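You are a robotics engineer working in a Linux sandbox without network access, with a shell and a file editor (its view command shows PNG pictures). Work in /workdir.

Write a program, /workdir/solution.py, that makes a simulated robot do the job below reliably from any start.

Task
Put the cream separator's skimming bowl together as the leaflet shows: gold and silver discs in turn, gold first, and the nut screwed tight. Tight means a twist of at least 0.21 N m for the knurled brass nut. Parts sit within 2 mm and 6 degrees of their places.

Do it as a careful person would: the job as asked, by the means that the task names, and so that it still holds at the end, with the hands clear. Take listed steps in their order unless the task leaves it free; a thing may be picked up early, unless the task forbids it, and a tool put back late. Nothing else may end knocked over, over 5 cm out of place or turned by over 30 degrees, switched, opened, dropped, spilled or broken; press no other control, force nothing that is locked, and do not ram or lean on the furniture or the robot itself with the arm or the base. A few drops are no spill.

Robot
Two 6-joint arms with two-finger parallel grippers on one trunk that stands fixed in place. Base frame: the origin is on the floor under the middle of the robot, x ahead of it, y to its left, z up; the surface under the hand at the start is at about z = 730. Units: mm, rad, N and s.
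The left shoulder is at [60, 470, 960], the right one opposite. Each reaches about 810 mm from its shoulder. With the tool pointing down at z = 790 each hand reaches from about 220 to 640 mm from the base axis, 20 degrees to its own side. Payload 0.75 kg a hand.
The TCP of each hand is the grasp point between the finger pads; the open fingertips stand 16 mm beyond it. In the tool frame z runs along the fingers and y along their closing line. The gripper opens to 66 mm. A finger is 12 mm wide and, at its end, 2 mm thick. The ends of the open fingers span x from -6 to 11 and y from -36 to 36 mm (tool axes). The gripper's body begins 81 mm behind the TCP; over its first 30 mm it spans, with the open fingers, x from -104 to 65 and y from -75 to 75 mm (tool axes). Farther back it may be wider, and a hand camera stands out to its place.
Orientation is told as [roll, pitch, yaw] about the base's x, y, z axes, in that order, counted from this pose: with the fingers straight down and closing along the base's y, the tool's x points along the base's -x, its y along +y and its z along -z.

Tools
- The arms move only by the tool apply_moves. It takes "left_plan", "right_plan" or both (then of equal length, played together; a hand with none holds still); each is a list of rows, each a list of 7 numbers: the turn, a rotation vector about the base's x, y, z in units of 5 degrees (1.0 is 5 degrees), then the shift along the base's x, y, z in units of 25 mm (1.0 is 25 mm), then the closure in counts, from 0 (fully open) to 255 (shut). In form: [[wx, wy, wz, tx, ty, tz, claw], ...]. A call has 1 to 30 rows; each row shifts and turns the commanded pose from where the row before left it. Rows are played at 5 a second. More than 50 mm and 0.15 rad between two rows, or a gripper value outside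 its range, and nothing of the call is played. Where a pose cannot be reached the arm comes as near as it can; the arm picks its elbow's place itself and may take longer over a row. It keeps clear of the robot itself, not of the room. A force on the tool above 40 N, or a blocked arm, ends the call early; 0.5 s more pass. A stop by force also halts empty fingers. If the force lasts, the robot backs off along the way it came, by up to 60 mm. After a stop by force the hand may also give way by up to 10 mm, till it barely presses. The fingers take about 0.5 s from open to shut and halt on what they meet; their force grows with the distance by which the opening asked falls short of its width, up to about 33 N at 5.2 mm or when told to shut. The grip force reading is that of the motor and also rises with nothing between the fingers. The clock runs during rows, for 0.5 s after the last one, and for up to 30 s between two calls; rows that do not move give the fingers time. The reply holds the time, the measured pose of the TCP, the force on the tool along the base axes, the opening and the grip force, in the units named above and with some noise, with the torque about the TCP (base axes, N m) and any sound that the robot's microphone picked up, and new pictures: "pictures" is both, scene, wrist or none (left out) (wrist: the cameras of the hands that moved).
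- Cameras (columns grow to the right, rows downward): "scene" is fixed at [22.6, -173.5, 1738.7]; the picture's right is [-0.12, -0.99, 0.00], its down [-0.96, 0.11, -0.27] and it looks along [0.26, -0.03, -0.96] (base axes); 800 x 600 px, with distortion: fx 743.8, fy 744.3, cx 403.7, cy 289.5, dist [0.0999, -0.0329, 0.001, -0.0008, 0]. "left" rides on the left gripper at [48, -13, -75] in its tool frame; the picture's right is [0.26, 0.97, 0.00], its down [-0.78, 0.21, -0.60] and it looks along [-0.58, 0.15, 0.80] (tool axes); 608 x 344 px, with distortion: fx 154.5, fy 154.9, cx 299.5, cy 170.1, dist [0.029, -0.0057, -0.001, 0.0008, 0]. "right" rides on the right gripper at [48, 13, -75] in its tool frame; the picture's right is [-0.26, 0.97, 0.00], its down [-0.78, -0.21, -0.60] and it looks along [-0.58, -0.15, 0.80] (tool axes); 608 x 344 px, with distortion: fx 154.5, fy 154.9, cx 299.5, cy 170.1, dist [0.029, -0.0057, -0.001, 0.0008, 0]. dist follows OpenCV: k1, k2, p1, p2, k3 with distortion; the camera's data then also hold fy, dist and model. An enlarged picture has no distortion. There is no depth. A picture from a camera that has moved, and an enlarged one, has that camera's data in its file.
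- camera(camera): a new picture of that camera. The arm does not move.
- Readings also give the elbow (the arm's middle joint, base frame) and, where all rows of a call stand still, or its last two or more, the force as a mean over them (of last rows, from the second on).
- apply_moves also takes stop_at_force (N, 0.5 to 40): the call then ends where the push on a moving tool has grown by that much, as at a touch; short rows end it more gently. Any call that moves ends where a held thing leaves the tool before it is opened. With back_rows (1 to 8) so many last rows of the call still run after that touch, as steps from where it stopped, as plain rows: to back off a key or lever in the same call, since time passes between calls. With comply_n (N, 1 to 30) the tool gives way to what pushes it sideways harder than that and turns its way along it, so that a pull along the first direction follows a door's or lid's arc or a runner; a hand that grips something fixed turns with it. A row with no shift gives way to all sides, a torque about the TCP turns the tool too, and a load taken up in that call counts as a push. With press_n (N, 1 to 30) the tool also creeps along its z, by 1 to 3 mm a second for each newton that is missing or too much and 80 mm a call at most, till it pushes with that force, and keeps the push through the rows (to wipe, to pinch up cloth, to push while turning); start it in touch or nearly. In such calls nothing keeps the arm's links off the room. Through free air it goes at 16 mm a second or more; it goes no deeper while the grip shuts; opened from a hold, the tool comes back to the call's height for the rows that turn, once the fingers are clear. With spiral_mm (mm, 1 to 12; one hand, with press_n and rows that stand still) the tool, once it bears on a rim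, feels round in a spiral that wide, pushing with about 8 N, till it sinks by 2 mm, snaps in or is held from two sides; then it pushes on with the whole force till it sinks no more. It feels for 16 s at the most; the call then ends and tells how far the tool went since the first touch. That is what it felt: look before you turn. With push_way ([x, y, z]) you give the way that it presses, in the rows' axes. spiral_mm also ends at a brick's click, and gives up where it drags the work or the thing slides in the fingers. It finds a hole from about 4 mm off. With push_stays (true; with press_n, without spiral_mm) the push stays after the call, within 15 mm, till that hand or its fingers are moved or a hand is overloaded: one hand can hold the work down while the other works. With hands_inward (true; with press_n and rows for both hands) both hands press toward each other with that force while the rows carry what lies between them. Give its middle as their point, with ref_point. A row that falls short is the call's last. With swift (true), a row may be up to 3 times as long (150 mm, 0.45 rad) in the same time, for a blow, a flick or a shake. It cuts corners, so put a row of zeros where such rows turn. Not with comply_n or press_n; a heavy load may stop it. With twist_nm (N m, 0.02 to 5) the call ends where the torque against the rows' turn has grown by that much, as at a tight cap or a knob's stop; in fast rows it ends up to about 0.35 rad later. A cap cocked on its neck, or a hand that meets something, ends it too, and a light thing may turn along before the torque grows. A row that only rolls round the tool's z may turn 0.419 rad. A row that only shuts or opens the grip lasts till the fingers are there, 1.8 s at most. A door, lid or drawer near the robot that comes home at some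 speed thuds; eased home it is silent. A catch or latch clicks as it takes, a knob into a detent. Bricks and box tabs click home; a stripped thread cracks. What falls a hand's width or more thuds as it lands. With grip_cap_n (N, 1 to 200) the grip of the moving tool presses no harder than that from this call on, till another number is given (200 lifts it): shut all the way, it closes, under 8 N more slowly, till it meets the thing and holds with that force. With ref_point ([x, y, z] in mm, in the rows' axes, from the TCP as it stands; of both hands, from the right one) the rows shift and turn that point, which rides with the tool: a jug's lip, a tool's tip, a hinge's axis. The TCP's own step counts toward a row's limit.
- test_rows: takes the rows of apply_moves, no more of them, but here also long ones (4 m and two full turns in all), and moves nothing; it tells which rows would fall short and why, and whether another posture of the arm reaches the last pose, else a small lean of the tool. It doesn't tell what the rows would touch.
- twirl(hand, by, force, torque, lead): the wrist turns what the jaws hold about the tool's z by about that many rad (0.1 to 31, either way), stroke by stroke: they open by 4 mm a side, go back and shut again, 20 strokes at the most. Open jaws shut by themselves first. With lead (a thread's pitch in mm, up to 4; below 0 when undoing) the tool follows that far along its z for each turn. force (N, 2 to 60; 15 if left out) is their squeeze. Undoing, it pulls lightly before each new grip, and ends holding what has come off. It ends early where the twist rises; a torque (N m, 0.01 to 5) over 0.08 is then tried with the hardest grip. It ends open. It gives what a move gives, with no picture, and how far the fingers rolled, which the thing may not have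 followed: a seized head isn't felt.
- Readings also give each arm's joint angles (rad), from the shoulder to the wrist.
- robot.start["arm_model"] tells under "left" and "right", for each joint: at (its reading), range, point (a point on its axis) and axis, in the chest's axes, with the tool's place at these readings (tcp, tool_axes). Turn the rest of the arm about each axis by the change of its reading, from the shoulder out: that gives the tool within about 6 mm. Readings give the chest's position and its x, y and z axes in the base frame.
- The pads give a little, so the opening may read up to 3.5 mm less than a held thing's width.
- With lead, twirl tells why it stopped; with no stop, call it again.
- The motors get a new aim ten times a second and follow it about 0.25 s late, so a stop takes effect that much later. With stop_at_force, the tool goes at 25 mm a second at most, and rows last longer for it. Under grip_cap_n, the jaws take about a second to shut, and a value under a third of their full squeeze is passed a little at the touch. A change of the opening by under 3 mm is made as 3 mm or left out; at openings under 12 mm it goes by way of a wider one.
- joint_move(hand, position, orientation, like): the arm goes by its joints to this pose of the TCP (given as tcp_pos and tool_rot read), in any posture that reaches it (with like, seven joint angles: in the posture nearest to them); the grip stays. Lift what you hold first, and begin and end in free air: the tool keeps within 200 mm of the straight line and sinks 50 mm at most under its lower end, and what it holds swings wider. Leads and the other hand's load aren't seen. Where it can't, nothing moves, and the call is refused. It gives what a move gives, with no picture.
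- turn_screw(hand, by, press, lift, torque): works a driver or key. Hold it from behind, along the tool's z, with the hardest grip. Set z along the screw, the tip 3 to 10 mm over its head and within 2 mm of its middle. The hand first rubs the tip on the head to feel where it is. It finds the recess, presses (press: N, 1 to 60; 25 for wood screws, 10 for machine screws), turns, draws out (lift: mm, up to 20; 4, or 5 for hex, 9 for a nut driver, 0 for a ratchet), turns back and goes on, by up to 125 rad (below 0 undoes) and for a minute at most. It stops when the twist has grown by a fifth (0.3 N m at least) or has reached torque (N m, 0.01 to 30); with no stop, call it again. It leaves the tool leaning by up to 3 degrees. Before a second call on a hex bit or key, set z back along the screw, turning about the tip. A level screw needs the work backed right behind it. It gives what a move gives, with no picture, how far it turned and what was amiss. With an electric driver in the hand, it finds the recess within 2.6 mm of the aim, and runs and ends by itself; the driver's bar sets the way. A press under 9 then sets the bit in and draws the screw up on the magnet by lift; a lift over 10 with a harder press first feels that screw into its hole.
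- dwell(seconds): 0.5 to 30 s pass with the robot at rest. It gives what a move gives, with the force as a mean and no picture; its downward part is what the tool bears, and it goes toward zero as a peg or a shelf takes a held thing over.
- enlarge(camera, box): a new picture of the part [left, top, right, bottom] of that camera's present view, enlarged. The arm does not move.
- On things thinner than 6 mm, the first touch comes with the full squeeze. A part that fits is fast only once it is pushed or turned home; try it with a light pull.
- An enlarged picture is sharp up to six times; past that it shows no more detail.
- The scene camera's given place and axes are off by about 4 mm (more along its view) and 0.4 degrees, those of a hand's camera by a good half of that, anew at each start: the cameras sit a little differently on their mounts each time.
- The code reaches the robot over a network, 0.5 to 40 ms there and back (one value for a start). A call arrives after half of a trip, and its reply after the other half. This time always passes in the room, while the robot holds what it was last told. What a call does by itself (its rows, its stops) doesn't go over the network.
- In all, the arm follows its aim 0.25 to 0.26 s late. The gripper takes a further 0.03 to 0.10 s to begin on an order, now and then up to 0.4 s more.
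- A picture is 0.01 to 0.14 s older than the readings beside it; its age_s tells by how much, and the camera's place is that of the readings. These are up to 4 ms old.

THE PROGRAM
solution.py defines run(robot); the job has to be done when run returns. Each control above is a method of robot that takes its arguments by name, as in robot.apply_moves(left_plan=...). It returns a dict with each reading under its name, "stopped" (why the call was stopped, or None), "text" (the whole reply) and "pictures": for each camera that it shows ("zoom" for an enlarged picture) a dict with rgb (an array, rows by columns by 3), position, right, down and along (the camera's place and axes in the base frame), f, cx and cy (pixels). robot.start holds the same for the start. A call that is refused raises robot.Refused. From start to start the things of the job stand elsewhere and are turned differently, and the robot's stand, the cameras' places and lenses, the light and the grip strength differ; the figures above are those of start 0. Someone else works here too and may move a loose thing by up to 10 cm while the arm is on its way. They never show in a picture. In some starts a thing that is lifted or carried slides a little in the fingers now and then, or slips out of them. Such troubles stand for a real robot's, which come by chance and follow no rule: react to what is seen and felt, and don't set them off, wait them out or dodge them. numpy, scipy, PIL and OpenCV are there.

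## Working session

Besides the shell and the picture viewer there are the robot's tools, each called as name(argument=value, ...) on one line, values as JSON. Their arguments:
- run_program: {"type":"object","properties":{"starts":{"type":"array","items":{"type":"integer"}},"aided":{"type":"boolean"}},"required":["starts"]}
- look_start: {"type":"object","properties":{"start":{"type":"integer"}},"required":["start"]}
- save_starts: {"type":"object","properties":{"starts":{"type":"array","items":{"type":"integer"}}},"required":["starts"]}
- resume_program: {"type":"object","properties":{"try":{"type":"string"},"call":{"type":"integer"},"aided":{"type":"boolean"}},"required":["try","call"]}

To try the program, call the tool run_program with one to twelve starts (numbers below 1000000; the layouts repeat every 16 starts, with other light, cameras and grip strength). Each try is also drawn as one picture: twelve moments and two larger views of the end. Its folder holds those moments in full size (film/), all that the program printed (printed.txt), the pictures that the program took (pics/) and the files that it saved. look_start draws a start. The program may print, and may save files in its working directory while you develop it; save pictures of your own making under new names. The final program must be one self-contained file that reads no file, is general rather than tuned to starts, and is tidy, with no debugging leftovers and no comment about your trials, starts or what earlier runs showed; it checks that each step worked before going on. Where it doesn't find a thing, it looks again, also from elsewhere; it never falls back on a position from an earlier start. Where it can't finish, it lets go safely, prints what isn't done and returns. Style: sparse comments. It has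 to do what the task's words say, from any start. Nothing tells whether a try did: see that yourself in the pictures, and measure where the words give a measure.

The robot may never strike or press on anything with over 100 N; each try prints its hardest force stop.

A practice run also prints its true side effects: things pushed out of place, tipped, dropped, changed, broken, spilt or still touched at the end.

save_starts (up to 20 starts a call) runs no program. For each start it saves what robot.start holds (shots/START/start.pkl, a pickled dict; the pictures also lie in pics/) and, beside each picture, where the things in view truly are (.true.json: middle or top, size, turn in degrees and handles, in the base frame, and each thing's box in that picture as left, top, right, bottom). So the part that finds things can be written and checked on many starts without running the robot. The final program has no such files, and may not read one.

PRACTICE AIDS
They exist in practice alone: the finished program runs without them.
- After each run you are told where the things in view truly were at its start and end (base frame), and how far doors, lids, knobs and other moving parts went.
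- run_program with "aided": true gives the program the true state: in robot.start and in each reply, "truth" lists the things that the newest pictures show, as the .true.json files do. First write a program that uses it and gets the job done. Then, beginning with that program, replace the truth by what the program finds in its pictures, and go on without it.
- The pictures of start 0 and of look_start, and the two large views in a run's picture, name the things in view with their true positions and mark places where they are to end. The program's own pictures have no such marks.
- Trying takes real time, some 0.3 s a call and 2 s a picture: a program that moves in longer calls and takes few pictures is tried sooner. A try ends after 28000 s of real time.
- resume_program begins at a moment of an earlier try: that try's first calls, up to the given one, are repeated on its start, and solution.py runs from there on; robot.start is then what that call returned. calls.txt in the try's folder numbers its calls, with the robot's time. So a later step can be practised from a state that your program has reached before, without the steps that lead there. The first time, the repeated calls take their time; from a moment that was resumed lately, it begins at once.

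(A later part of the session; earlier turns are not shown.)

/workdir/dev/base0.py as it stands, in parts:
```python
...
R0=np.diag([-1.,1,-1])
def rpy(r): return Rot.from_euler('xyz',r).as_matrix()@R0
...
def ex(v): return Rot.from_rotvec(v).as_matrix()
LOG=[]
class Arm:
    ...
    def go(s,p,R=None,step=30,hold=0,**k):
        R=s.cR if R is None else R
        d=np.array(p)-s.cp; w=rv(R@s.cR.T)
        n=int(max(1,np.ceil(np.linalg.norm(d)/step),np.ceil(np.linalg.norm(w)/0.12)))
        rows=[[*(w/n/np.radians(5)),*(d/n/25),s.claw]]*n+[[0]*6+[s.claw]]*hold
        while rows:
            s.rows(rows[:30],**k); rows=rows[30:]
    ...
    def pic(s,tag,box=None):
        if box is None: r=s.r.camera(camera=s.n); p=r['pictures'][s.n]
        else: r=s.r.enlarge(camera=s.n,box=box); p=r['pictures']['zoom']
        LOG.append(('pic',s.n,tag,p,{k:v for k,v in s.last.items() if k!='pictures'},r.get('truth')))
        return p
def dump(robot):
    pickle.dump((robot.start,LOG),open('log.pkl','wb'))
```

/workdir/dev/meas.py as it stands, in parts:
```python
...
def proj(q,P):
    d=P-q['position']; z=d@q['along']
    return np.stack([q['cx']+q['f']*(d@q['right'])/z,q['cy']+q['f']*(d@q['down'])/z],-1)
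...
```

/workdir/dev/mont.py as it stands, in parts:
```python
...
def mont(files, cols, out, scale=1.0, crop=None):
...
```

View /workdir/dev/m0.png

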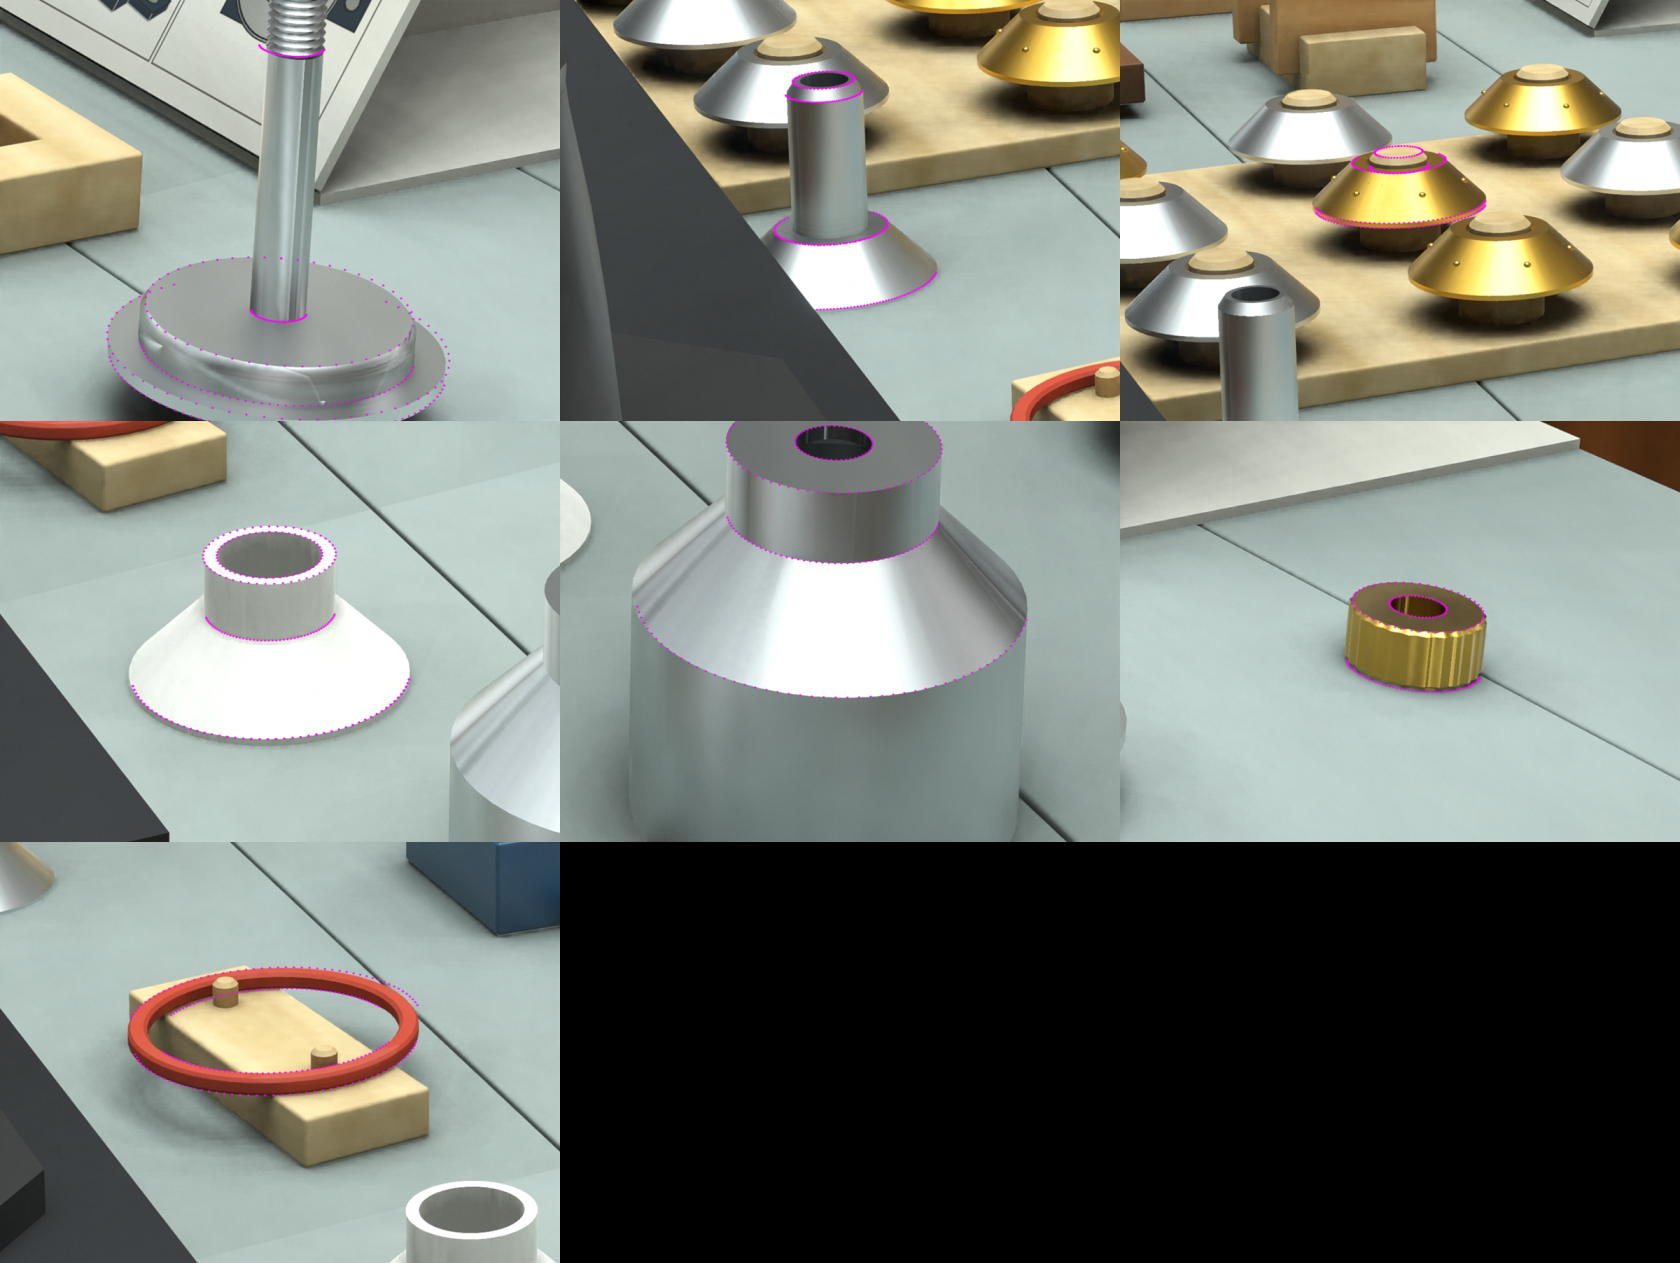

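```bash
cd /workdir; cat dev/base0.py > solution.py; cat >> solution.py <<'E'
def look(a,P,tag,rad=48,wide=True):
    p=a.pic(tag+'_wide',[0,0,608,344])
    d=np.array(P)-p['position']; z=d@p['along']
    u=299.5+154.5*(d@p['right'])/z; v=170+154.5*(d@p['down'])/z; h=rad*154.5/z*1.25
    box=[int(max(0,u-h*1.7)),int(max(0,v-h)),int(min(608,u+h*1.7)),int(min(344,v+h))]
    try: a.pic(tag+'_close',box)
    except Exception as e: print(e)
    return p
def RZ(yaw,pitch=0,roll=0): return ex([0,0,np.radians(yaw)])@ex([0,np.radians(pitch),0])@ex([np.radians(roll),0,0])@R0
def run(robot):
    a=Arm(robot,'right'); b=Arm(robot,'left')
    T={}
    for t in robot.start['truth']: T.setdefault(t['name'],[]).append(t)
    b.go([300,330,1000],R0)
    a.go([370,-190,960],R0,hold=2)
    p=a.pic('first',[0,0,608,344]); im=p['rgb'].astype(int)
    m=((im[...,2]-im[...,0]>35)&(im[...,2]>1.35*im[...,0])).astype('u1'); m[200:]=0
    n,l,st,c=cv2.connectedComponentsWithStats(m); k=1+np.argmax(st[1:,4]); u,v=c[k]
    d=p['along']+p['right']*(u-p['cx'])/p['f']+p['down']*(v-p['cy'])/p['f']
    H=p['position']+d*(750-p['position'][2])/d[2]; print('H',H.round())
    LOG.append(('H',H))
    for off,R in [((0,0,130),RZ(0)),((0,0,70),RZ(0)),((0,0,70),RZ(40)),((0,0,70),RZ(80)),((0,0,70),RZ(40)),((0,0,70),RZ(0)),((0,0,70),RZ(-40)),((0,0,70),RZ(0)),
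                  ((0,-30,70),RZ(0)),((0,0,70),RZ(0)),((0,30,70),RZ(0)),((0,0,70),RZ(0)),((-30,0,70),RZ(0)),((0,0,70),RZ(0)),((0,0,40),RZ(0)),
                  ((-30,0,130),RZ(0,20)),((-30,0,130),RZ(0,-20)),((-30,0,130),RZ(0,0,20)),((-30,0,130),RZ(0,0,-20)),((-80,0,200),RZ(0,15)),((-40,-130,170),RZ(0,15)),((-40,60,130),RZ(40,0))]:
        a.go(H+off,R,hold=3); look(a,H,'holder')
    for n in ['bowl foot with spindle','red sealing ring','feed tube','white top cone','bowl hood','knurled brass nut']:
        if n not in T: continue
        t=T[n][0]; P=np.array(t['centre']); top=t['foot_top_z'][1]
        a.go([*a.cp[:2],900],RZ(0))
        a.go([P[0]-10,P[1],900],RZ(0),hold=3); look(a,P,n)
        a.go([P[0],P[1],top+45],RZ(0),hold=3); look(a,P,n)
    a.go([*a.cp[:2],900],RZ(0)); a.go([350,-350,950],RZ(0))
    for cl in (0,60,120,180,255):
        a.claw=cl; a.go(a.cp,hold=4); a.pic('fingers',[150,40,450,210]); a.pic('fingers_wide',[0,0,608,344])
    D=[t for n in T if 'disc' in n for t in T[n]]
    B=np.mean([t['centre'] for t in D],0)
    b.go([B[0]-20,B[1]+20,950],RZ(0,15),hold=3); look(b,B,'board',140)
    for t in D:
        P=np.array(t['centre']); v=P[:2]-[60,470]; r=np.linalg.norm(v)
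        if r>640: continue
        b.go(P+[0,0,60],RZ(np.degrees(np.arctan2(v[1],v[0])),-max(0,(r-560)/3.5)),hold=3); look(b,P,'disc')
    dump(robot)
E
```

```text
(no output)
```

run_program(starts=[0,4,9], aided=true)

```text
start 0: the program ran to its end; ended at 120 s after 155 calls; force stops 0; side effects: none; picture: runs/005_start0/film.png
truly, at the start (base frame, mm): bowl foot with spindle middle [239.0, -201.0, 779.0], turned -111.0 degrees; red sealing ring middle [358.0, -277.0, 744.0], turned -52.0 degrees; feed tube middle [569.0, -455.0, 757.0], turned -35.0 degrees; gold cone disc middle [363.0, 22.0, 760.0], turned -95.0 degrees; silver cone disc middle [269.0, -57.0, 760.0], turned -95.0 degrees; gold cone disc middle [283.0, 116.0, 760.0], turned -95.0 degrees; silver cone disc middle [449.0, 15.0, 760.0], turned -95.0 degrees; gold cone disc middle [356.0, -64.0, 760.0], turned -95.0 degrees; silver cone disc middle [370.0, 109.0, 760.0], turned -95.0 degrees; gold cone disc middle [442.0, -71.0, 760.0], turned -95.0 degrees; silver cone disc middle [276.0, 29.0, 760.0], turned -95.0 degrees; gold cone disc middle [456.0, 102.0, 760.0], turned -95.0 degrees; white top cone middle [275.0, -384.0, 743.0], turned -110.0 degrees; bowl hood middle [410.0, -541.0, 763.0], turned -90.0 degrees; knurled brass nut middle [337.0, -497.0, 737.0], turned 161.0 degrees; square socket rest middle [455.0, -295.0, 740.0], turned -90.0 degrees
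truly, at the end (base frame, mm): bowl foot with spindle middle [239.0, -201.0, 779.0], turned -111.0 degrees; red sealing ring middle [358.0, -277.0, 744.0], turned -52.0 degrees; gold cone disc middle [363.0, 22.0, 760.0], turned -95.0 degrees; silver cone disc middle [269.0, -57.0, 760.0], turned -95.0 degrees; gold cone disc middle [283.0, 116.0, 760.0], turned -95.0 degrees; silver cone disc middle [449.0, 15.0, 760.0], turned -95.0 degrees; gold cone disc middle [356.0, -64.0, 760.0], turned -95.0 degrees; silver cone disc middle [370.0, 109.0, 760.0], turned -95.0 degrees; gold cone disc middle [442.0, -71.0, 760.0], turned -95.0 degrees; silver cone disc middle [276.0, 29.0, 760.0], turned -95.0 degrees; gold cone disc middle [456.0, 102.0, 760.0], turned -95.0 degrees; white top cone middle [275.0, -384.0, 743.0], turned -110.0 degrees; bowl hood middle [410.0, -541.0, 763.0], turned -90.0 degrees; knurled brass nut middle [337.0, -497.0, 737.0], turned 161.0 degrees; pegged draining board middle [363.0, 22.0, 750.0], turned -95.0 degrees; pegged seal rest middle [358.0, -277.0, 739.0], turned -52.0 degrees
H [ 408. -172.  750.]

start 4: the program ran to its end; ended at 116 s after 155 calls; force stops 0; side effects: none; picture: runs/005_start4/film.png
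truly, at the start (base frame, mm): bowl foot with spindle middle [449.0, -222.0, 778.0], turned -101.0 degrees; red sealing ring middle [337.0, -289.0, 744.0], turned -83.0 degrees; feed tube middle [449.0, -462.0, 757.0], turned -107.0 degrees; gold cone disc middle [365.0, 27.0, 760.0], turned -88.0 degrees; silver cone disc middle [280.0, -62.0, 760.0], turned -88.0 degrees; gold cone disc middle [276.0, 112.0, 760.0], turned -88.0 degrees; silver cone disc middle [452.0, 30.0, 760.0], turned -88.0 degrees; gold cone disc middle [367.0, -59.0, 760.0], turned -88.0 degrees; silver cone disc middle [363.0, 114.0, 760.0], turned -88.0 degrees; gold cone disc middle [454.0, -57.0, 760.0], turned -88.0 degrees; silver cone disc middle [278.0, 25.0, 760.0], turned -88.0 degrees; gold cone disc middle [450.0, 117.0, 760.0], turned -88.0 degrees; white top cone middle [272.0, -168.0, 743.0], turned -118.0 degrees; bowl hood middle [271.0, -446.0, 763.0], turned 9.0 degrees; knurled brass nut middle [274.0, -566.0, 737.0], turned 13.0 degrees; square socket rest middle [455.0, -295.0, 740.0], turned -90.0 degrees
truly, at the end (base frame, mm): bowl foot with spindle middle [449.0, -222.0, 778.0], turned -101.0 degrees; red sealing ring middle [337.0, -289.0, 744.0], turned -83.0 degrees; feed tube middle [449.0, -462.0, 757.0], turned -107.0 degrees; gold cone disc middle [365.0, 27.0, 760.0], turned -88.0 degrees; silver cone disc middle [280.0, -62.0, 760.0], turned -88.0 degrees; gold cone disc middle [276.0, 112.0, 760.0], turned -88.0 degrees; silver cone disc middle [452.0, 30.0, 760.0], turned -88.0 degrees; gold cone disc middle [367.0, -59.0, 760.0], turned -88.0 degrees; silver cone disc middle [363.0, 114.0, 760.0], turned -88.0 degrees; gold cone disc middle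 [454.0, -57.0, 760.0], turned -88.0 degrees; silver cone disc middle [278.0, 25.0, 760.0], turned -88.0 degrees; gold cone disc middle [450.0, 117.0, 760.0], turned -88.0 degrees; white top cone middle [272.0, -168.0, 743.0], turned -118.0 degrees; bowl hood middle [271.0, -446.0, 763.0], turned 9.0 degrees; knurled brass nut middle [274.0, -566.0, 737.0], turned 13.0 degrees; pegged draining board middle [365.0, 27.0, 750.0], turned -88.0 degrees
H [ 441. -140.  750.]

start 9: the program ran to its end; ended at 117 s after 155 calls; force stops 0; side effects: none; picture: runs/005_start9/film.png
truly, at the start (base frame, mm): bowl foot with spindle middle [454.0, -280.0, 787.0], turned -110.0 degrees; red sealing ring middle [333.0, -341.0, 744.0], turned -60.0 degrees; feed tube middle [470.0, -427.0, 757.0], turned -167.0 degrees; gold cone disc middle [371.0, 48.0, 760.0], turned -93.0 degrees; silver cone disc middle [280.0, -34.0, 760.0], turned -93.0 degrees; gold cone disc middle [288.0, 140.0, 760.0], turned -93.0 degrees; silver cone disc middle [458.0, 44.0, 760.0], turned -93.0 degrees; gold cone disc middle [367.0, -38.0, 760.0], turned -93.0 degrees; silver cone disc middle [375.0, 135.0, 760.0], turned -93.0 degrees; gold cone disc middle [453.0, -43.0, 760.0], turned -93.0 degrees; silver cone disc middle [284.0, 53.0, 760.0], turned -93.0 degrees; gold cone disc middle [462.0, 131.0, 760.0], turned -93.0 degrees; white top cone middle [311.0, -210.0, 743.0], turned 148.0 degrees; bowl hood middle [296.0, -534.0, 763.0], turned 120.0 degrees; knurled brass nut middle [249.0, -357.0, 737.0], turned 79.0 degrees; pegged draining board middle [371.0, 48.0, 750.0], turned -93.0 degrees
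truly, at the end (base frame, mm): bowl foot with spindle middle [454.0, -280.0, 787.0], turned -110.0 degrees; red sealing ring middle [333.0, -341.0, 744.0], turned -60.0 degrees; feed tube middle [470.0, -427.0, 757.0], turned -167.0 degrees; gold cone disc middle [371.0, 48.0, 760.0], turned -93.0 degrees; silver cone disc middle [280.0, -34.0, 760.0], turned -93.0 degrees; gold cone disc middle [288.0, 140.0, 760.0], turned -93.0 degrees; silver cone disc middle [458.0, 44.0, 760.0], turned -93.0 degrees; gold cone disc middle [367.0, -38.0, 760.0], turned -93.0 degrees; silver cone disc middle [375.0, 135.0, 760.0], turned -93.0 degrees; gold cone disc middle [453.0, -43.0, 760.0], turned -93.0 degrees; silver cone disc middle [284.0, 53.0, 760.0], turned -93.0 degrees; gold cone disc middle [462.0, 131.0, 760.0], turned -93.0 degrees; white top cone middle [311.0, -210.0, 743.0], turned 148.0 degrees; bowl hood middle [296.0, -534.0, 763.0], turned 120.0 degrees; knurled brass nut middle [249.0, -357.0, 737.0], turned 79.0 degrees; pegged draining board middle [371.0, 48.0, 750.0], turned -93.0 degrees
H [ 397. -149.  750.]
```

```bash
cd /workdir; cat > dev/t2.py <<'E'
import sys; sys.path.insert(0,'dev')
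from meas import *; from mont import *
st,L=pickle.load(open(sys.argv[1]+'/log.pkl','rb'))
P=[l for l in L if l[0]=='pic']
idx=eval(sys.argv[2])
ims=[]
for i in idx:
    im=P[i][3]['rgb'][...,::-1].copy(); cv2.putText(im,f'{i} {P[i][2]}',(5,15),0,0.5,(255,0,255),1); ims.append(im)
print(len(P))
mont(ims,3,'dev/m0.png',float(sys.argv[3]) if len(sys.argv)>3 else 1)
E
python3 dev/t2.py runs/005_start4 "[2,4,8,30,47,48,52,56,60,64,68,69,73,79,82]" 0.9
```

```text
97
```

View /workdir/dev/m0.png

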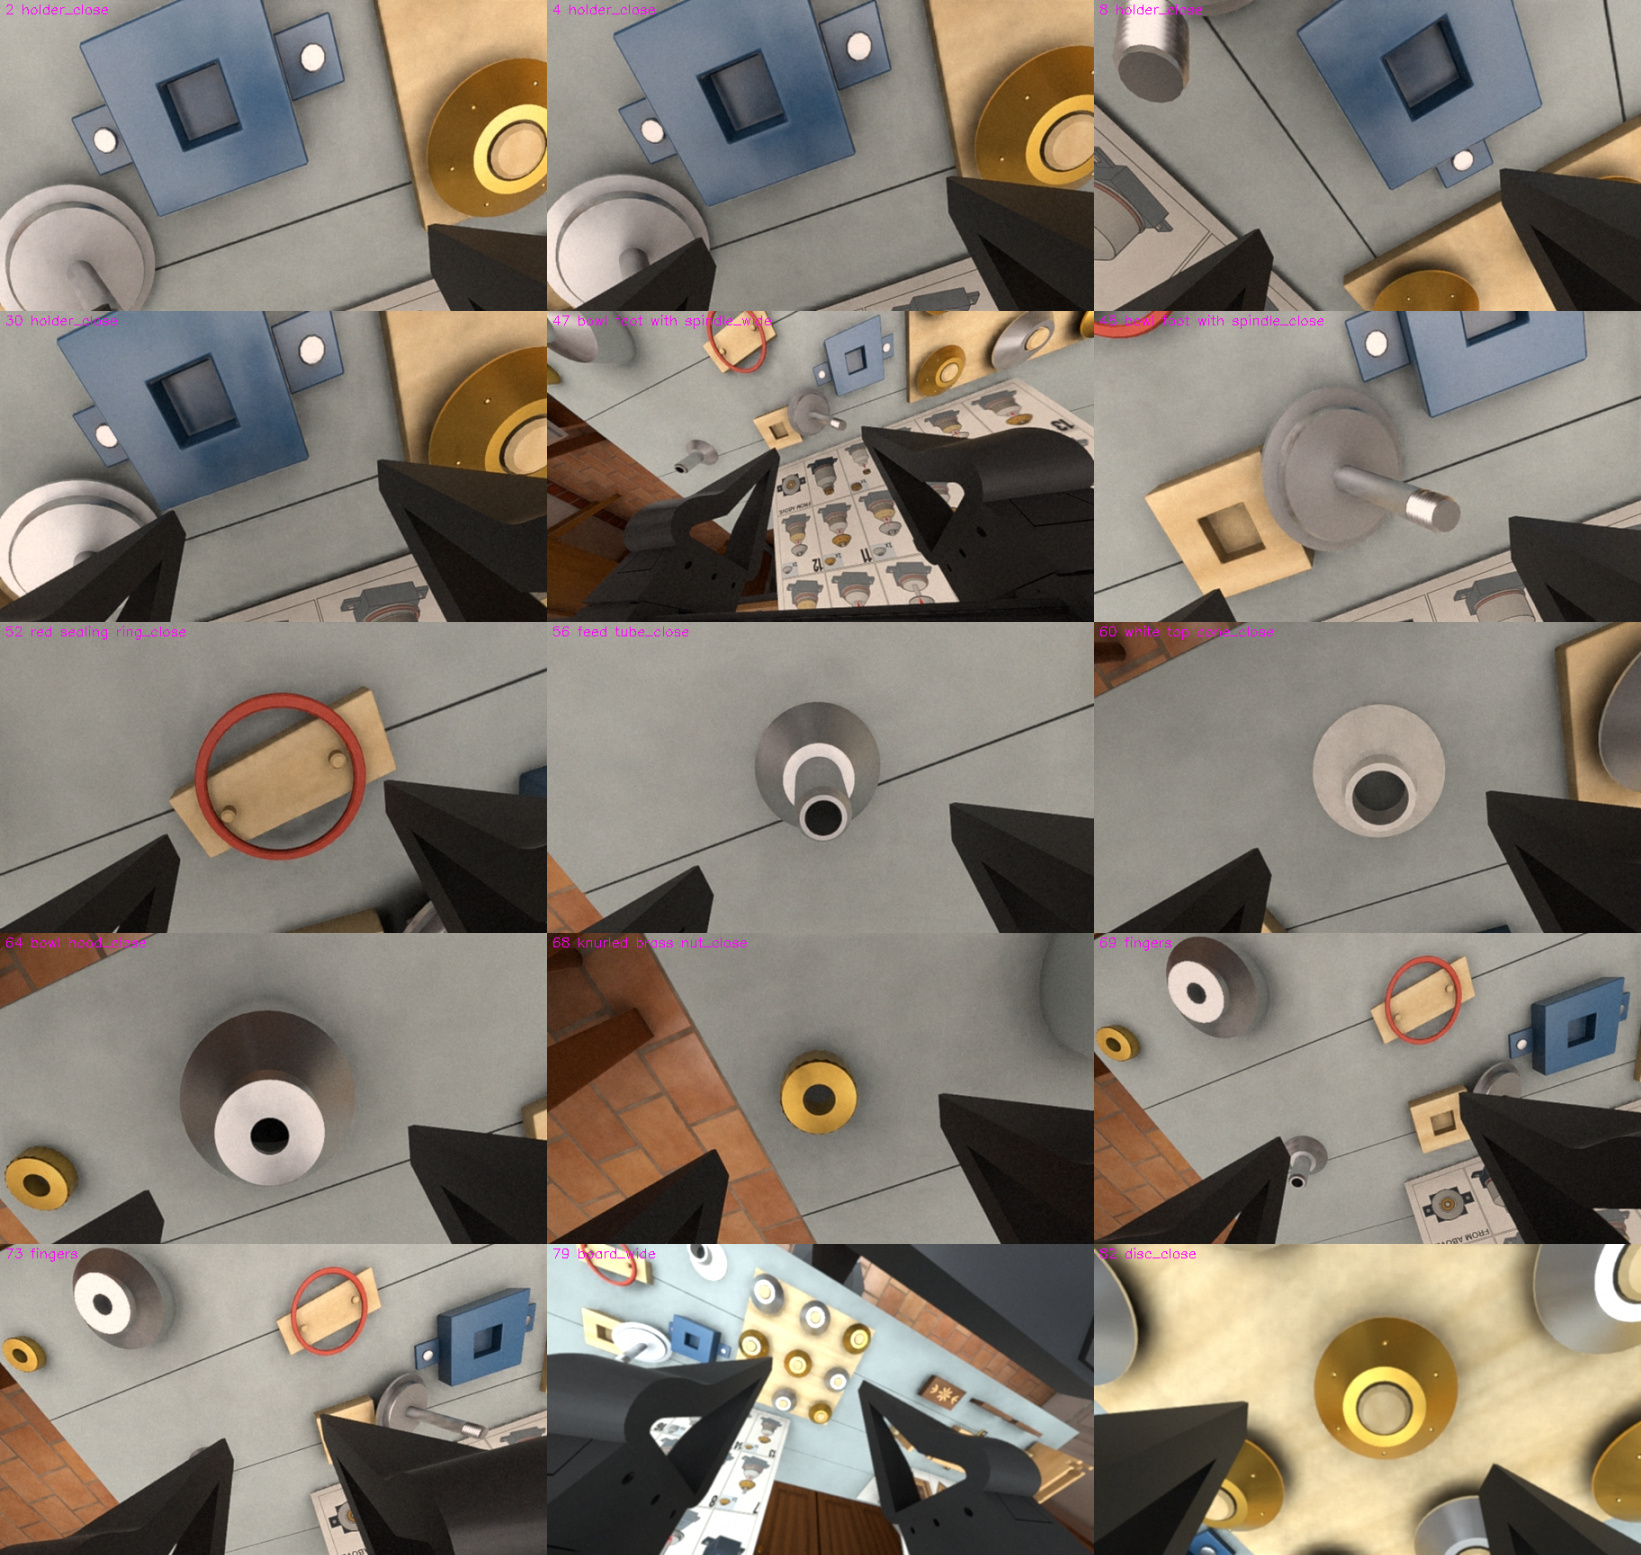

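```bash
cd /workdir; cat > dev/t3.py <<'E'
import sys; sys.path.insert(0,'dev')
from meas import *; from mont import *
import json
# holder dimensions from an oblique and a near view
def load(f):
    q={k:(np.array(v) if isinstance(v,list) else v) for k,v in json.load(open(f+'.json')).items()}
    q['rgb']=cv2.imread(f+'.png')[...,::-1]; return q
q=load('runs/002_start7/pics/003_zoom')
im=cv2.resize(q['rgb'][160:310,200:400,::-1],None,fx=5,fy=5,interpolation=cv2.INTER_CUBIC)
st,L=pickle.load(open('runs/004_start0/log.pkl','rb'))
p=[l for l in L if l[0]=='pic'][-1][3]
im2=cv2.resize(p['rgb'][96:346,150:550,::-1],None,fx=2.5,fy=2.5,interpolation=cv2.INTER_CUBIC)
mont([im,im2],1,'dev/m0.png')
E
python3 dev/t3.py
```

```text
(no output)
```

View /workdir/dev/m0.png

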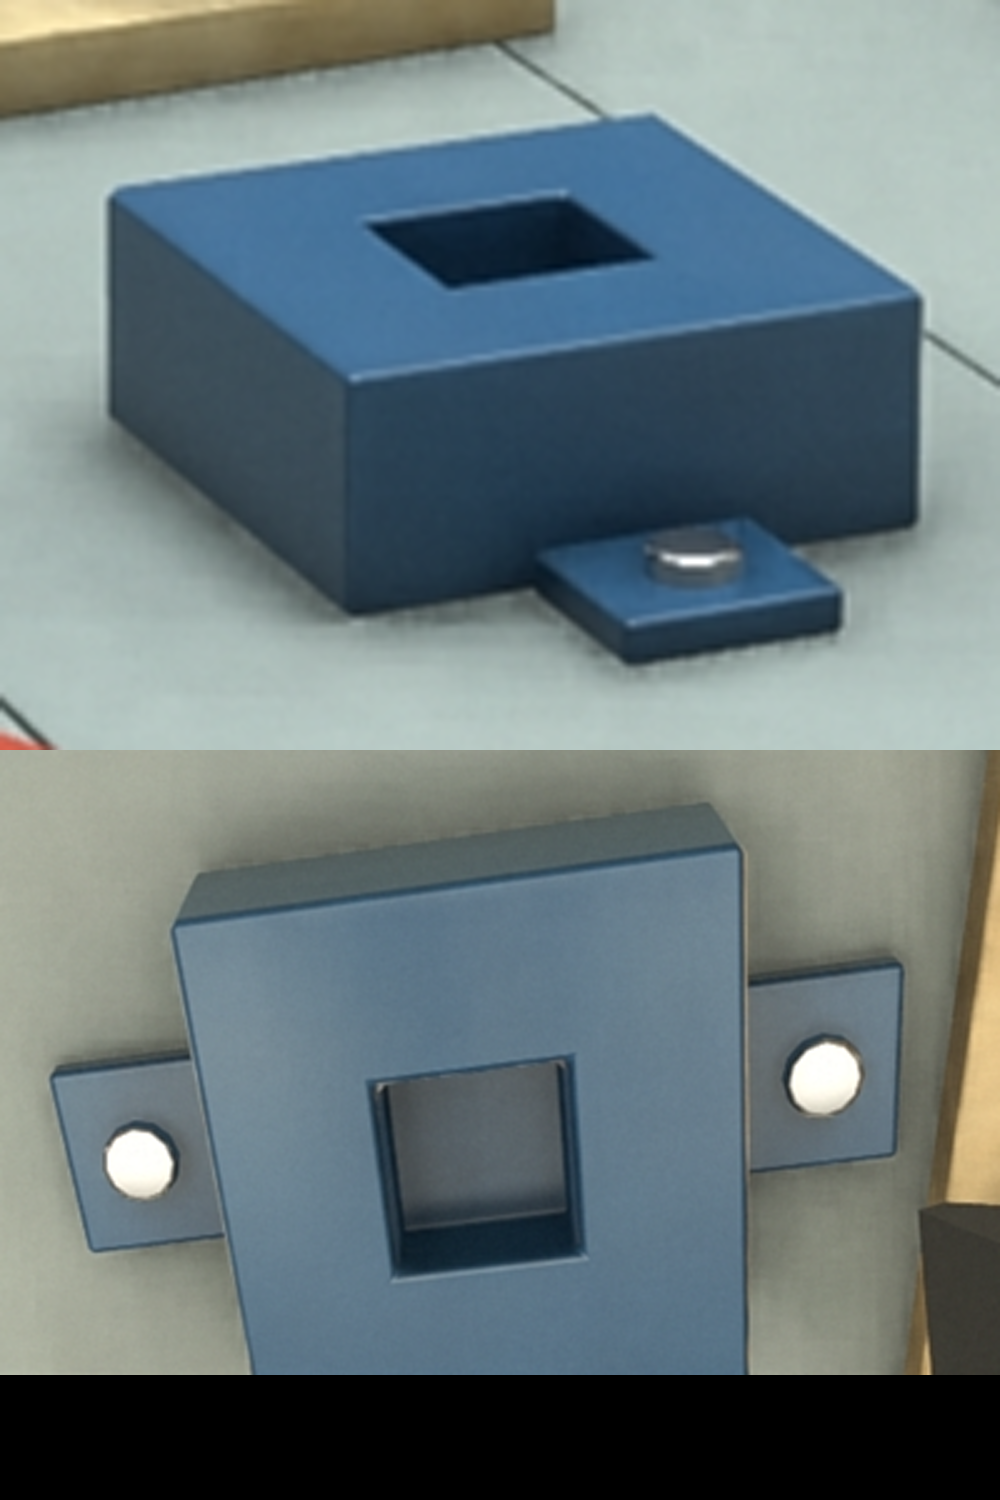

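```bash
cd /workdir; cat >> dev/t3.py <<'E'
# clicked corners
A=np.array([[350,378],[921,295],[651,113],[109,193],[350,615],[917,527],[111,415],[446,290],[656,257],[570,192],[361,221],[626,624],[843,590],[630,664],[535,553],[748,518],[695,545]])/5+[200,160]-0.4
def model(x):
    a,h,s,e,w,t,b,bh=x
    return np.array([[-a,-a,h],[a,-a,h],[a,a,h],[-a,a,h],[-a,-a,0],[a,-a,0],[-a,a,0],[-s,-s,h],[s,-s,h],[s,s,h],[-s,s,h],[-w,-e,t],[w,-e,t],[-w,-e,0],[-w,-a,t],[w,-a,t],[0,-b,bh]])
def res(x):
    P=model(x[3:])@ex([0,0,x[2]]).T+[x[0],x[1],733]
    return (proj(q,P)-A).ravel()
r=least_squares(res,[400,-170,0,32,24,12,50,12,4,42,6]); print(r.x.round(2),np.abs(r.fun).max())
E
python3 dev/t3.py
```

```text
[ 4.0965e+02 -1.4783e+02 -1.0000e-02  3.2020e+01  2.5430e+01  1.1800e+01
  5.5110e+01  1.1900e+01  3.6500e+00  4.5430e+01  7.0200e+00] 1.490079520936746
```

```bash
cd /workdir; cat > dev/t4.py <<'E'
import sys; sys.path.insert(0,'dev')
from meas import *; from mont import *
from base0 import rpy
st,L=pickle.load(open('runs/005_start0/log.pkl','rb'))
P=[l for l in L if l[0]=='pic' and l[2].startswith('fingers')]
ims=[]
for i in (1,5,4,9):
    l=P[i]; q=l[3]; r=l[4]; w=r['right_gripper_width']; print(w,q['f'],q['cx'],q['cy'])
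    im=(255*(q['rgb'][...,::-1]/255.)**0.5).astype('u1')
    im=cv2.resize(im,None,fx=1.5,fy=1.5,interpolation=cv2.INTER_CUBIC)
    R=rpy(r['right_tool_rot']); p=np.array(r['right_tcp_pos'])
    for s in (1,-1):
        for pt,c in (([6,0,16],(0,0,255)),([-6,0,16],(0,255,0)),([6,3,16],(0,255,255)),([6,0,0],(0,0,255)),([6,0,-20],(0,0,255)),([6,0,-40],(0,0,255)),([6,0,-60],(0,0,255))):
            u=(proj(q,p+R@np.array([pt[0],s*(w/2+pt[1]),pt[2]]))+0.5)*1.5
            cv2.circle(im,tuple(u.astype(int)),2,c,-1)
    ims.append(im)
print((np.array(q['position'])-p)@R, np.array([q['right'],q['down'],q['along']])@R)
mont(ims,2,'dev/m0.png')
E
python3 dev/t4.py
```

```text
66.0 153.6 300.1 169.3
35.0 153.6 300.1 169.3
35.0 319.7 303.6 263.2
0.0 153.6 300.1 169.3
[ 47.253911    13.20477346 -74.63720153] [[-0.25608238  0.96671407 -0.00241962]
 [-0.77570608 -0.20685498 -0.59622894]
 [-0.5767956  -0.1508387   0.802894  ]]
```

View /workdir/dev/m0.png

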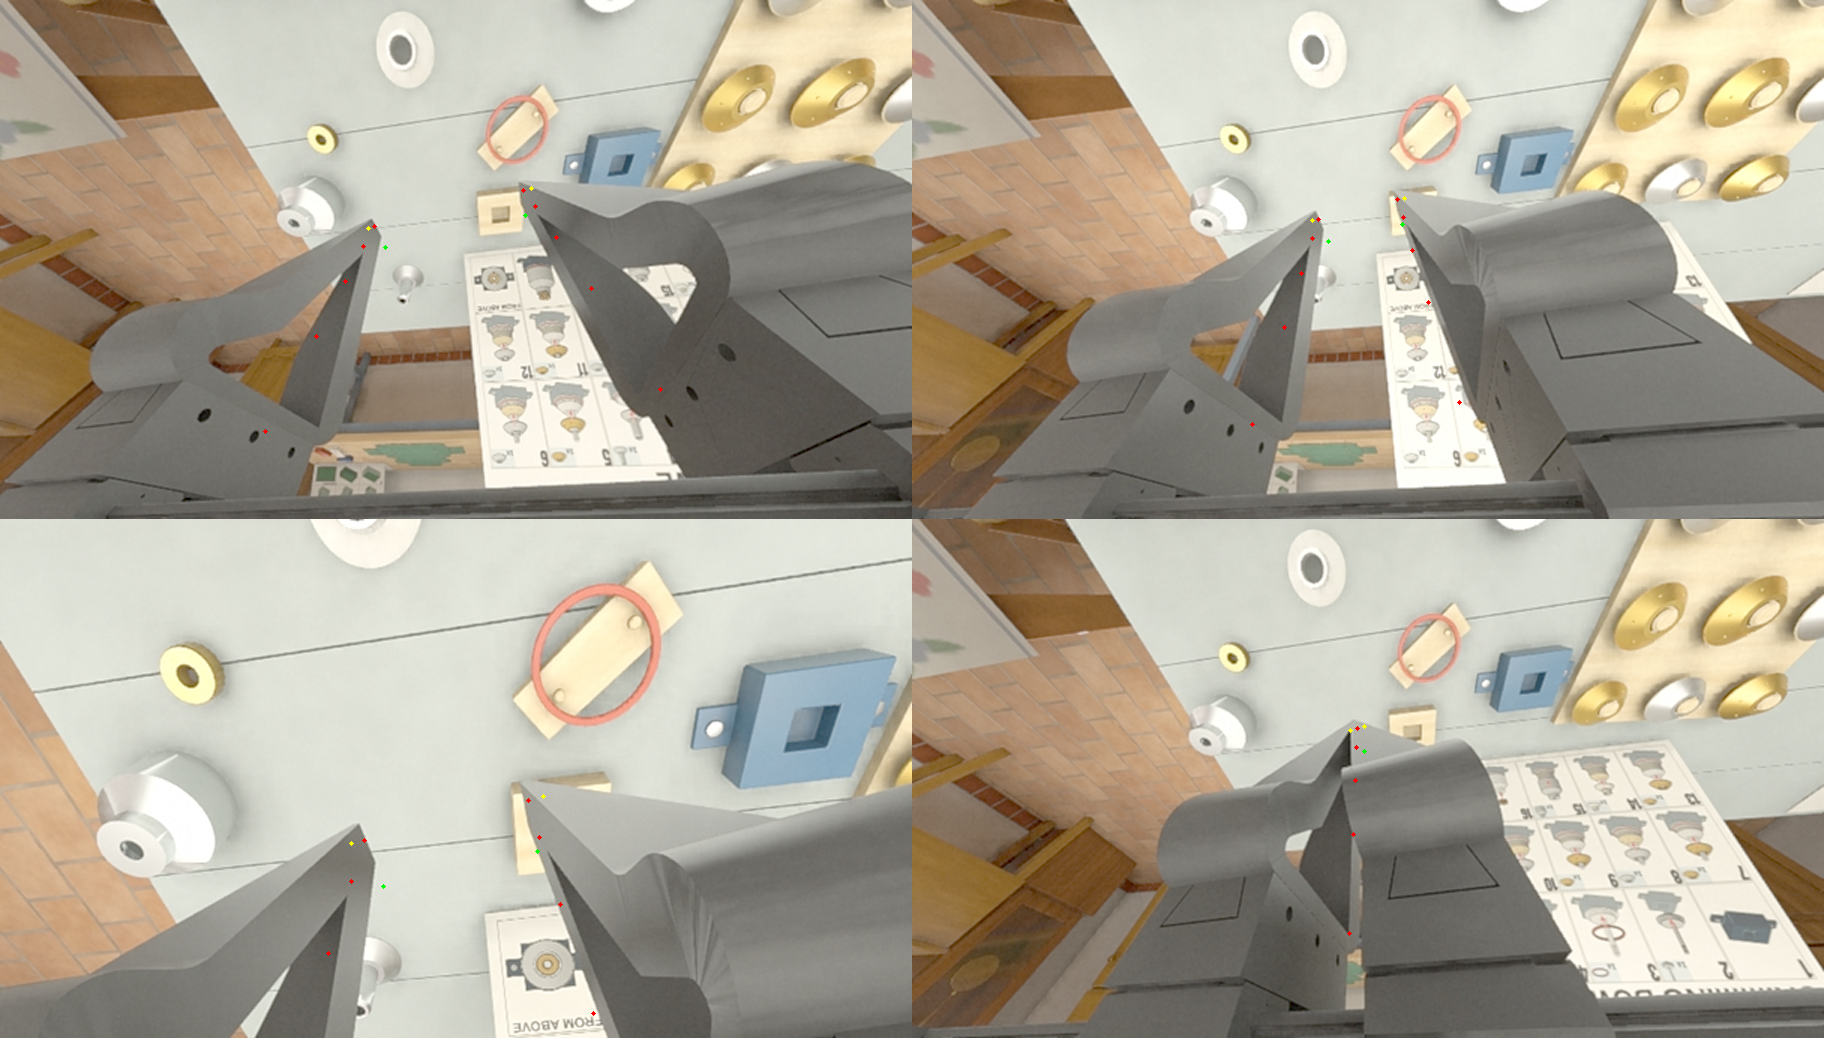

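```bash
cd /workdir; cat dev/base0.py > solution.py; cat >> solution.py <<'E'
def RZ(yaw,pitch=0,roll=0): return ex([0,0,np.radians(yaw)])@ex([0,np.radians(pitch),0])@ex([np.radians(roll),0,0])@R0
def sz(robot,a,P,h,tag):
    p=robot.start['pictures']['scene']
    d=np.array(P)-p['position']; z=d@p['along']; u=p['cx']+p['f']*(d@p['right'])/z; v=p['cy']+p['f']*(d@p['down'])/z; h=h*p['f']/z
    q=robot.enlarge(camera='scene',box=[int(u-h*4/3),int(v-h),int(u+h*4/3),int(v+h)])['pictures']['zoom']
    LOG.append(('pic','scene',tag,q,{k:v for k,v in a.last.items() if k!='pictures'},None))
def run(robot):
    a=Arm(robot,'right')
    P=np.array([300,-450,1000.])
    yaw=np.degrees(np.arctan2(-450+964.5,300-35.4))
    for y,cl in ((yaw-90,0),(yaw,0),(yaw,180)):
        a.claw=cl
        a.go(P,RZ(y),hold=4); sz(robot,a,P+[0,0,25],60,'f'); sz(robot,a,P+[0,0,40],110,'g')
        a.pic('w',[220,70,420,190])
    dump(robot)
E
python3 - <<'E'
import sys; sys.path.insert(0,'dev')
from meas import *
from base0 import rpy
for s in range(0,16,3):
    d=pickle.load(open(f'shots/{s}/start.pkl','rb'))
    for h in ('left','right'):
        q=d['pictures'][h]; R=rpy(d[h+'_tool_rot'])
        print(s,h,((q['position']-d[h+'_tcp_pos'])@R).round(1),(q['along']@R).round(3),(q['right']@R).round(3),q['f'],q['cx'],q['cy'])
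E
```

```text
0 left [ 48.3 -12.1 -74.1] [-0.577  0.156  0.802] [ 0.257  0.966 -0.003] 154.5 299.5 170.1
0 right [ 47.1  12.9 -75. ] [-0.577 -0.15   0.803] [-0.256  0.967 -0.003] 154.5 299.5 170.1
3 left [ 46.9 -11.9 -74.1] [-0.577  0.154  0.802] [ 0.257  0.966 -0.001] 154.5 299.5 170.1
3 right [ 47.4  12.1 -74.6] [-0.578 -0.153  0.802] [-0.255  0.967 -0.   ] 154.5 299.5 170.1
6 left [ 47.3 -13.  -74.2] [-0.577  0.152  0.802] [0.255 0.967 0.   ] 154.5 299.5 170.1
6 right [ 48.2  12.7 -74.9] [-0.577 -0.153  0.802] [-0.256  0.967  0.   ] 154.5 299.5 170.1
9 left [ 46.9 -13.3 -74.4] [-0.578  0.152  0.801] [0.255 0.967 0.   ] 154.5 299.5 170.1
9 right [ 48.1  12.3 -74.6] [-0.578 -0.154  0.801] [-0.257  0.966  0.   ] 154.5 299.5 170.1
12 left [ 47.2 -12.4 -74.2] [-0.576  0.151  0.804] [0.254 0.967 0.   ] 154.5 299.5 170.1
12 right [ 48.   12.3 -74.7] [-0.576 -0.154  0.803] [-0.257  0.967  0.001] 154.5 299.5 170.1
15 left [ 47.2 -12.8 -74. ] [-0.578  0.153  0.801] [ 0.254  0.967 -0.001] 154.5 299.5 170.1
15 right [ 47.7  12.3 -74.6] [-0.579 -0.154  0.801] [-0.258  0.966 -0.001] 154.5 299.5 170.1
```

run_program(starts=[7])

```text
start 7: the program crashed; ended at 3 s after 3 calls; force stops 0; side effects: none; picture: runs/006_start7/film.png
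truly, at the start (base frame, mm): bowl foot with spindle middle [453.0, -421.0, 779.0], turned 76.0 degrees; red sealing ring middle [288.0, -257.0, 744.0], turned -82.0 degrees; feed tube middle [254.0, -97.0, 757.0], turned 171.0 degrees; gold cone disc middle [347.0, 84.0, 760.0], turned -86.0 degrees; silver cone disc middle [266.0, -8.0, 760.0], turned -86.0 degrees; gold cone disc middle [255.0, 166.0, 760.0], turned -86.0 degrees; silver cone disc middle [434.0, 90.0, 760.0], turned -86.0 degrees; gold cone disc middle [353.0, -3.0, 760.0], turned -86.0 degrees; silver cone disc middle [342.0, 171.0, 760.0], turned -86.0 degrees; gold cone disc middle [440.0, 3.0, 760.0], turned -86.0 degrees; silver cone disc middle [261.0, 79.0, 760.0], turned -86.0 degrees; gold cone disc middle [429.0, 177.0, 760.0], turned -86.0 degrees; white top cone middle [283.0, -387.0, 743.0], turned -124.0 degrees; bowl hood middle [303.0, -504.0, 763.0], turned -161.0 degrees; knurled brass nut middle [584.0, -417.0, 737.0], turned 54.0 degrees; pegged draining board middle [347.0, 84.0, 750.0], turned -86.0 degrees
truly, at the end (base frame, mm): bowl foot with spindle middle [453.0, -421.0, 779.0], turned 76.0 degrees; red sealing ring middle [288.0, -257.0, 744.0], turned -82.0 degrees; feed tube middle [254.0, -97.0, 757.0], turned 171.0 degrees; gold cone disc middle [347.0, 84.0, 760.0], turned -86.0 degrees; silver cone disc middle [266.0, -8.0, 760.0], turned -86.0 degrees; gold cone disc middle [255.0, 166.0, 760.0], turned -86.0 degrees; silver cone disc middle [434.0, 90.0, 760.0], turned -86.0 degrees; gold cone disc middle [353.0, -3.0, 760.0], turned -86.0 degrees; silver cone disc middle [342.0, 171.0, 760.0], turned -86.0 degrees; gold cone disc middle [440.0,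 3.0, 760.0], turned -86.0 degrees; silver cone disc middle [261.0, 79.0, 760.0], turned -86.0 degrees; gold cone disc middle [429.0, 177.0, 760.0], turned -86.0 degrees; white top cone middle [283.0, -387.0, 743.0], turned -124.0 degrees; bowl hood middle [303.0, -504.0, 763.0], turned -161.0 degrees; knurled brass nut middle [584.0, -417.0, 737.0], turned 54.0 degrees; pegged draining board middle [347.0, 84.0, 750.0], turned -86.0 degrees
Traceback (most recent call last):
  File "solution.py", line 57, in run
    a.go(P,RZ(y),hold=4); sz(robot,a,P+[0,0,25],60,'f'); sz(robot,a,P+[0,0,40],110,'g')
                                                         ~~^^^^^^^^^^^^^^^^^^^^^^^^^^^^
  File "solution.py", line 49, in sz
    q=robot.enlarge(camera='scene',box=[int(u-h*4/3),int(v-h),int(u+h*4/3),int(v+h)])['pictures']['zoom']
      ~~~~~~~~~~~~~^^^^^^^^^^^^^^^^^^^^^^^^^^^^^^^^^^^^^^^^^^^^^^^^^^^^^^^^^^^^^^^^^^
Refused: -49 is not a number from 0 to 600
```

```bash
cd /workdir; python3 dev/t2.py runs/006_start7 "[0,1,2,3,4,5,6,8]" 0.75
```

```text
Traceback (most recent call last):
  File "/workdir/dev/t2.py", line 3, in <module>
    st,L=pickle.load(open(sys.argv[1]+'/log.pkl','rb'))
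                     ~~~~^^^^^^^^^^^^^^^^^^^^^^^^^^^^^
FileNotFoundError: [Errno 2] No such file or directory: 'runs/006_start7/log.pkl'
```

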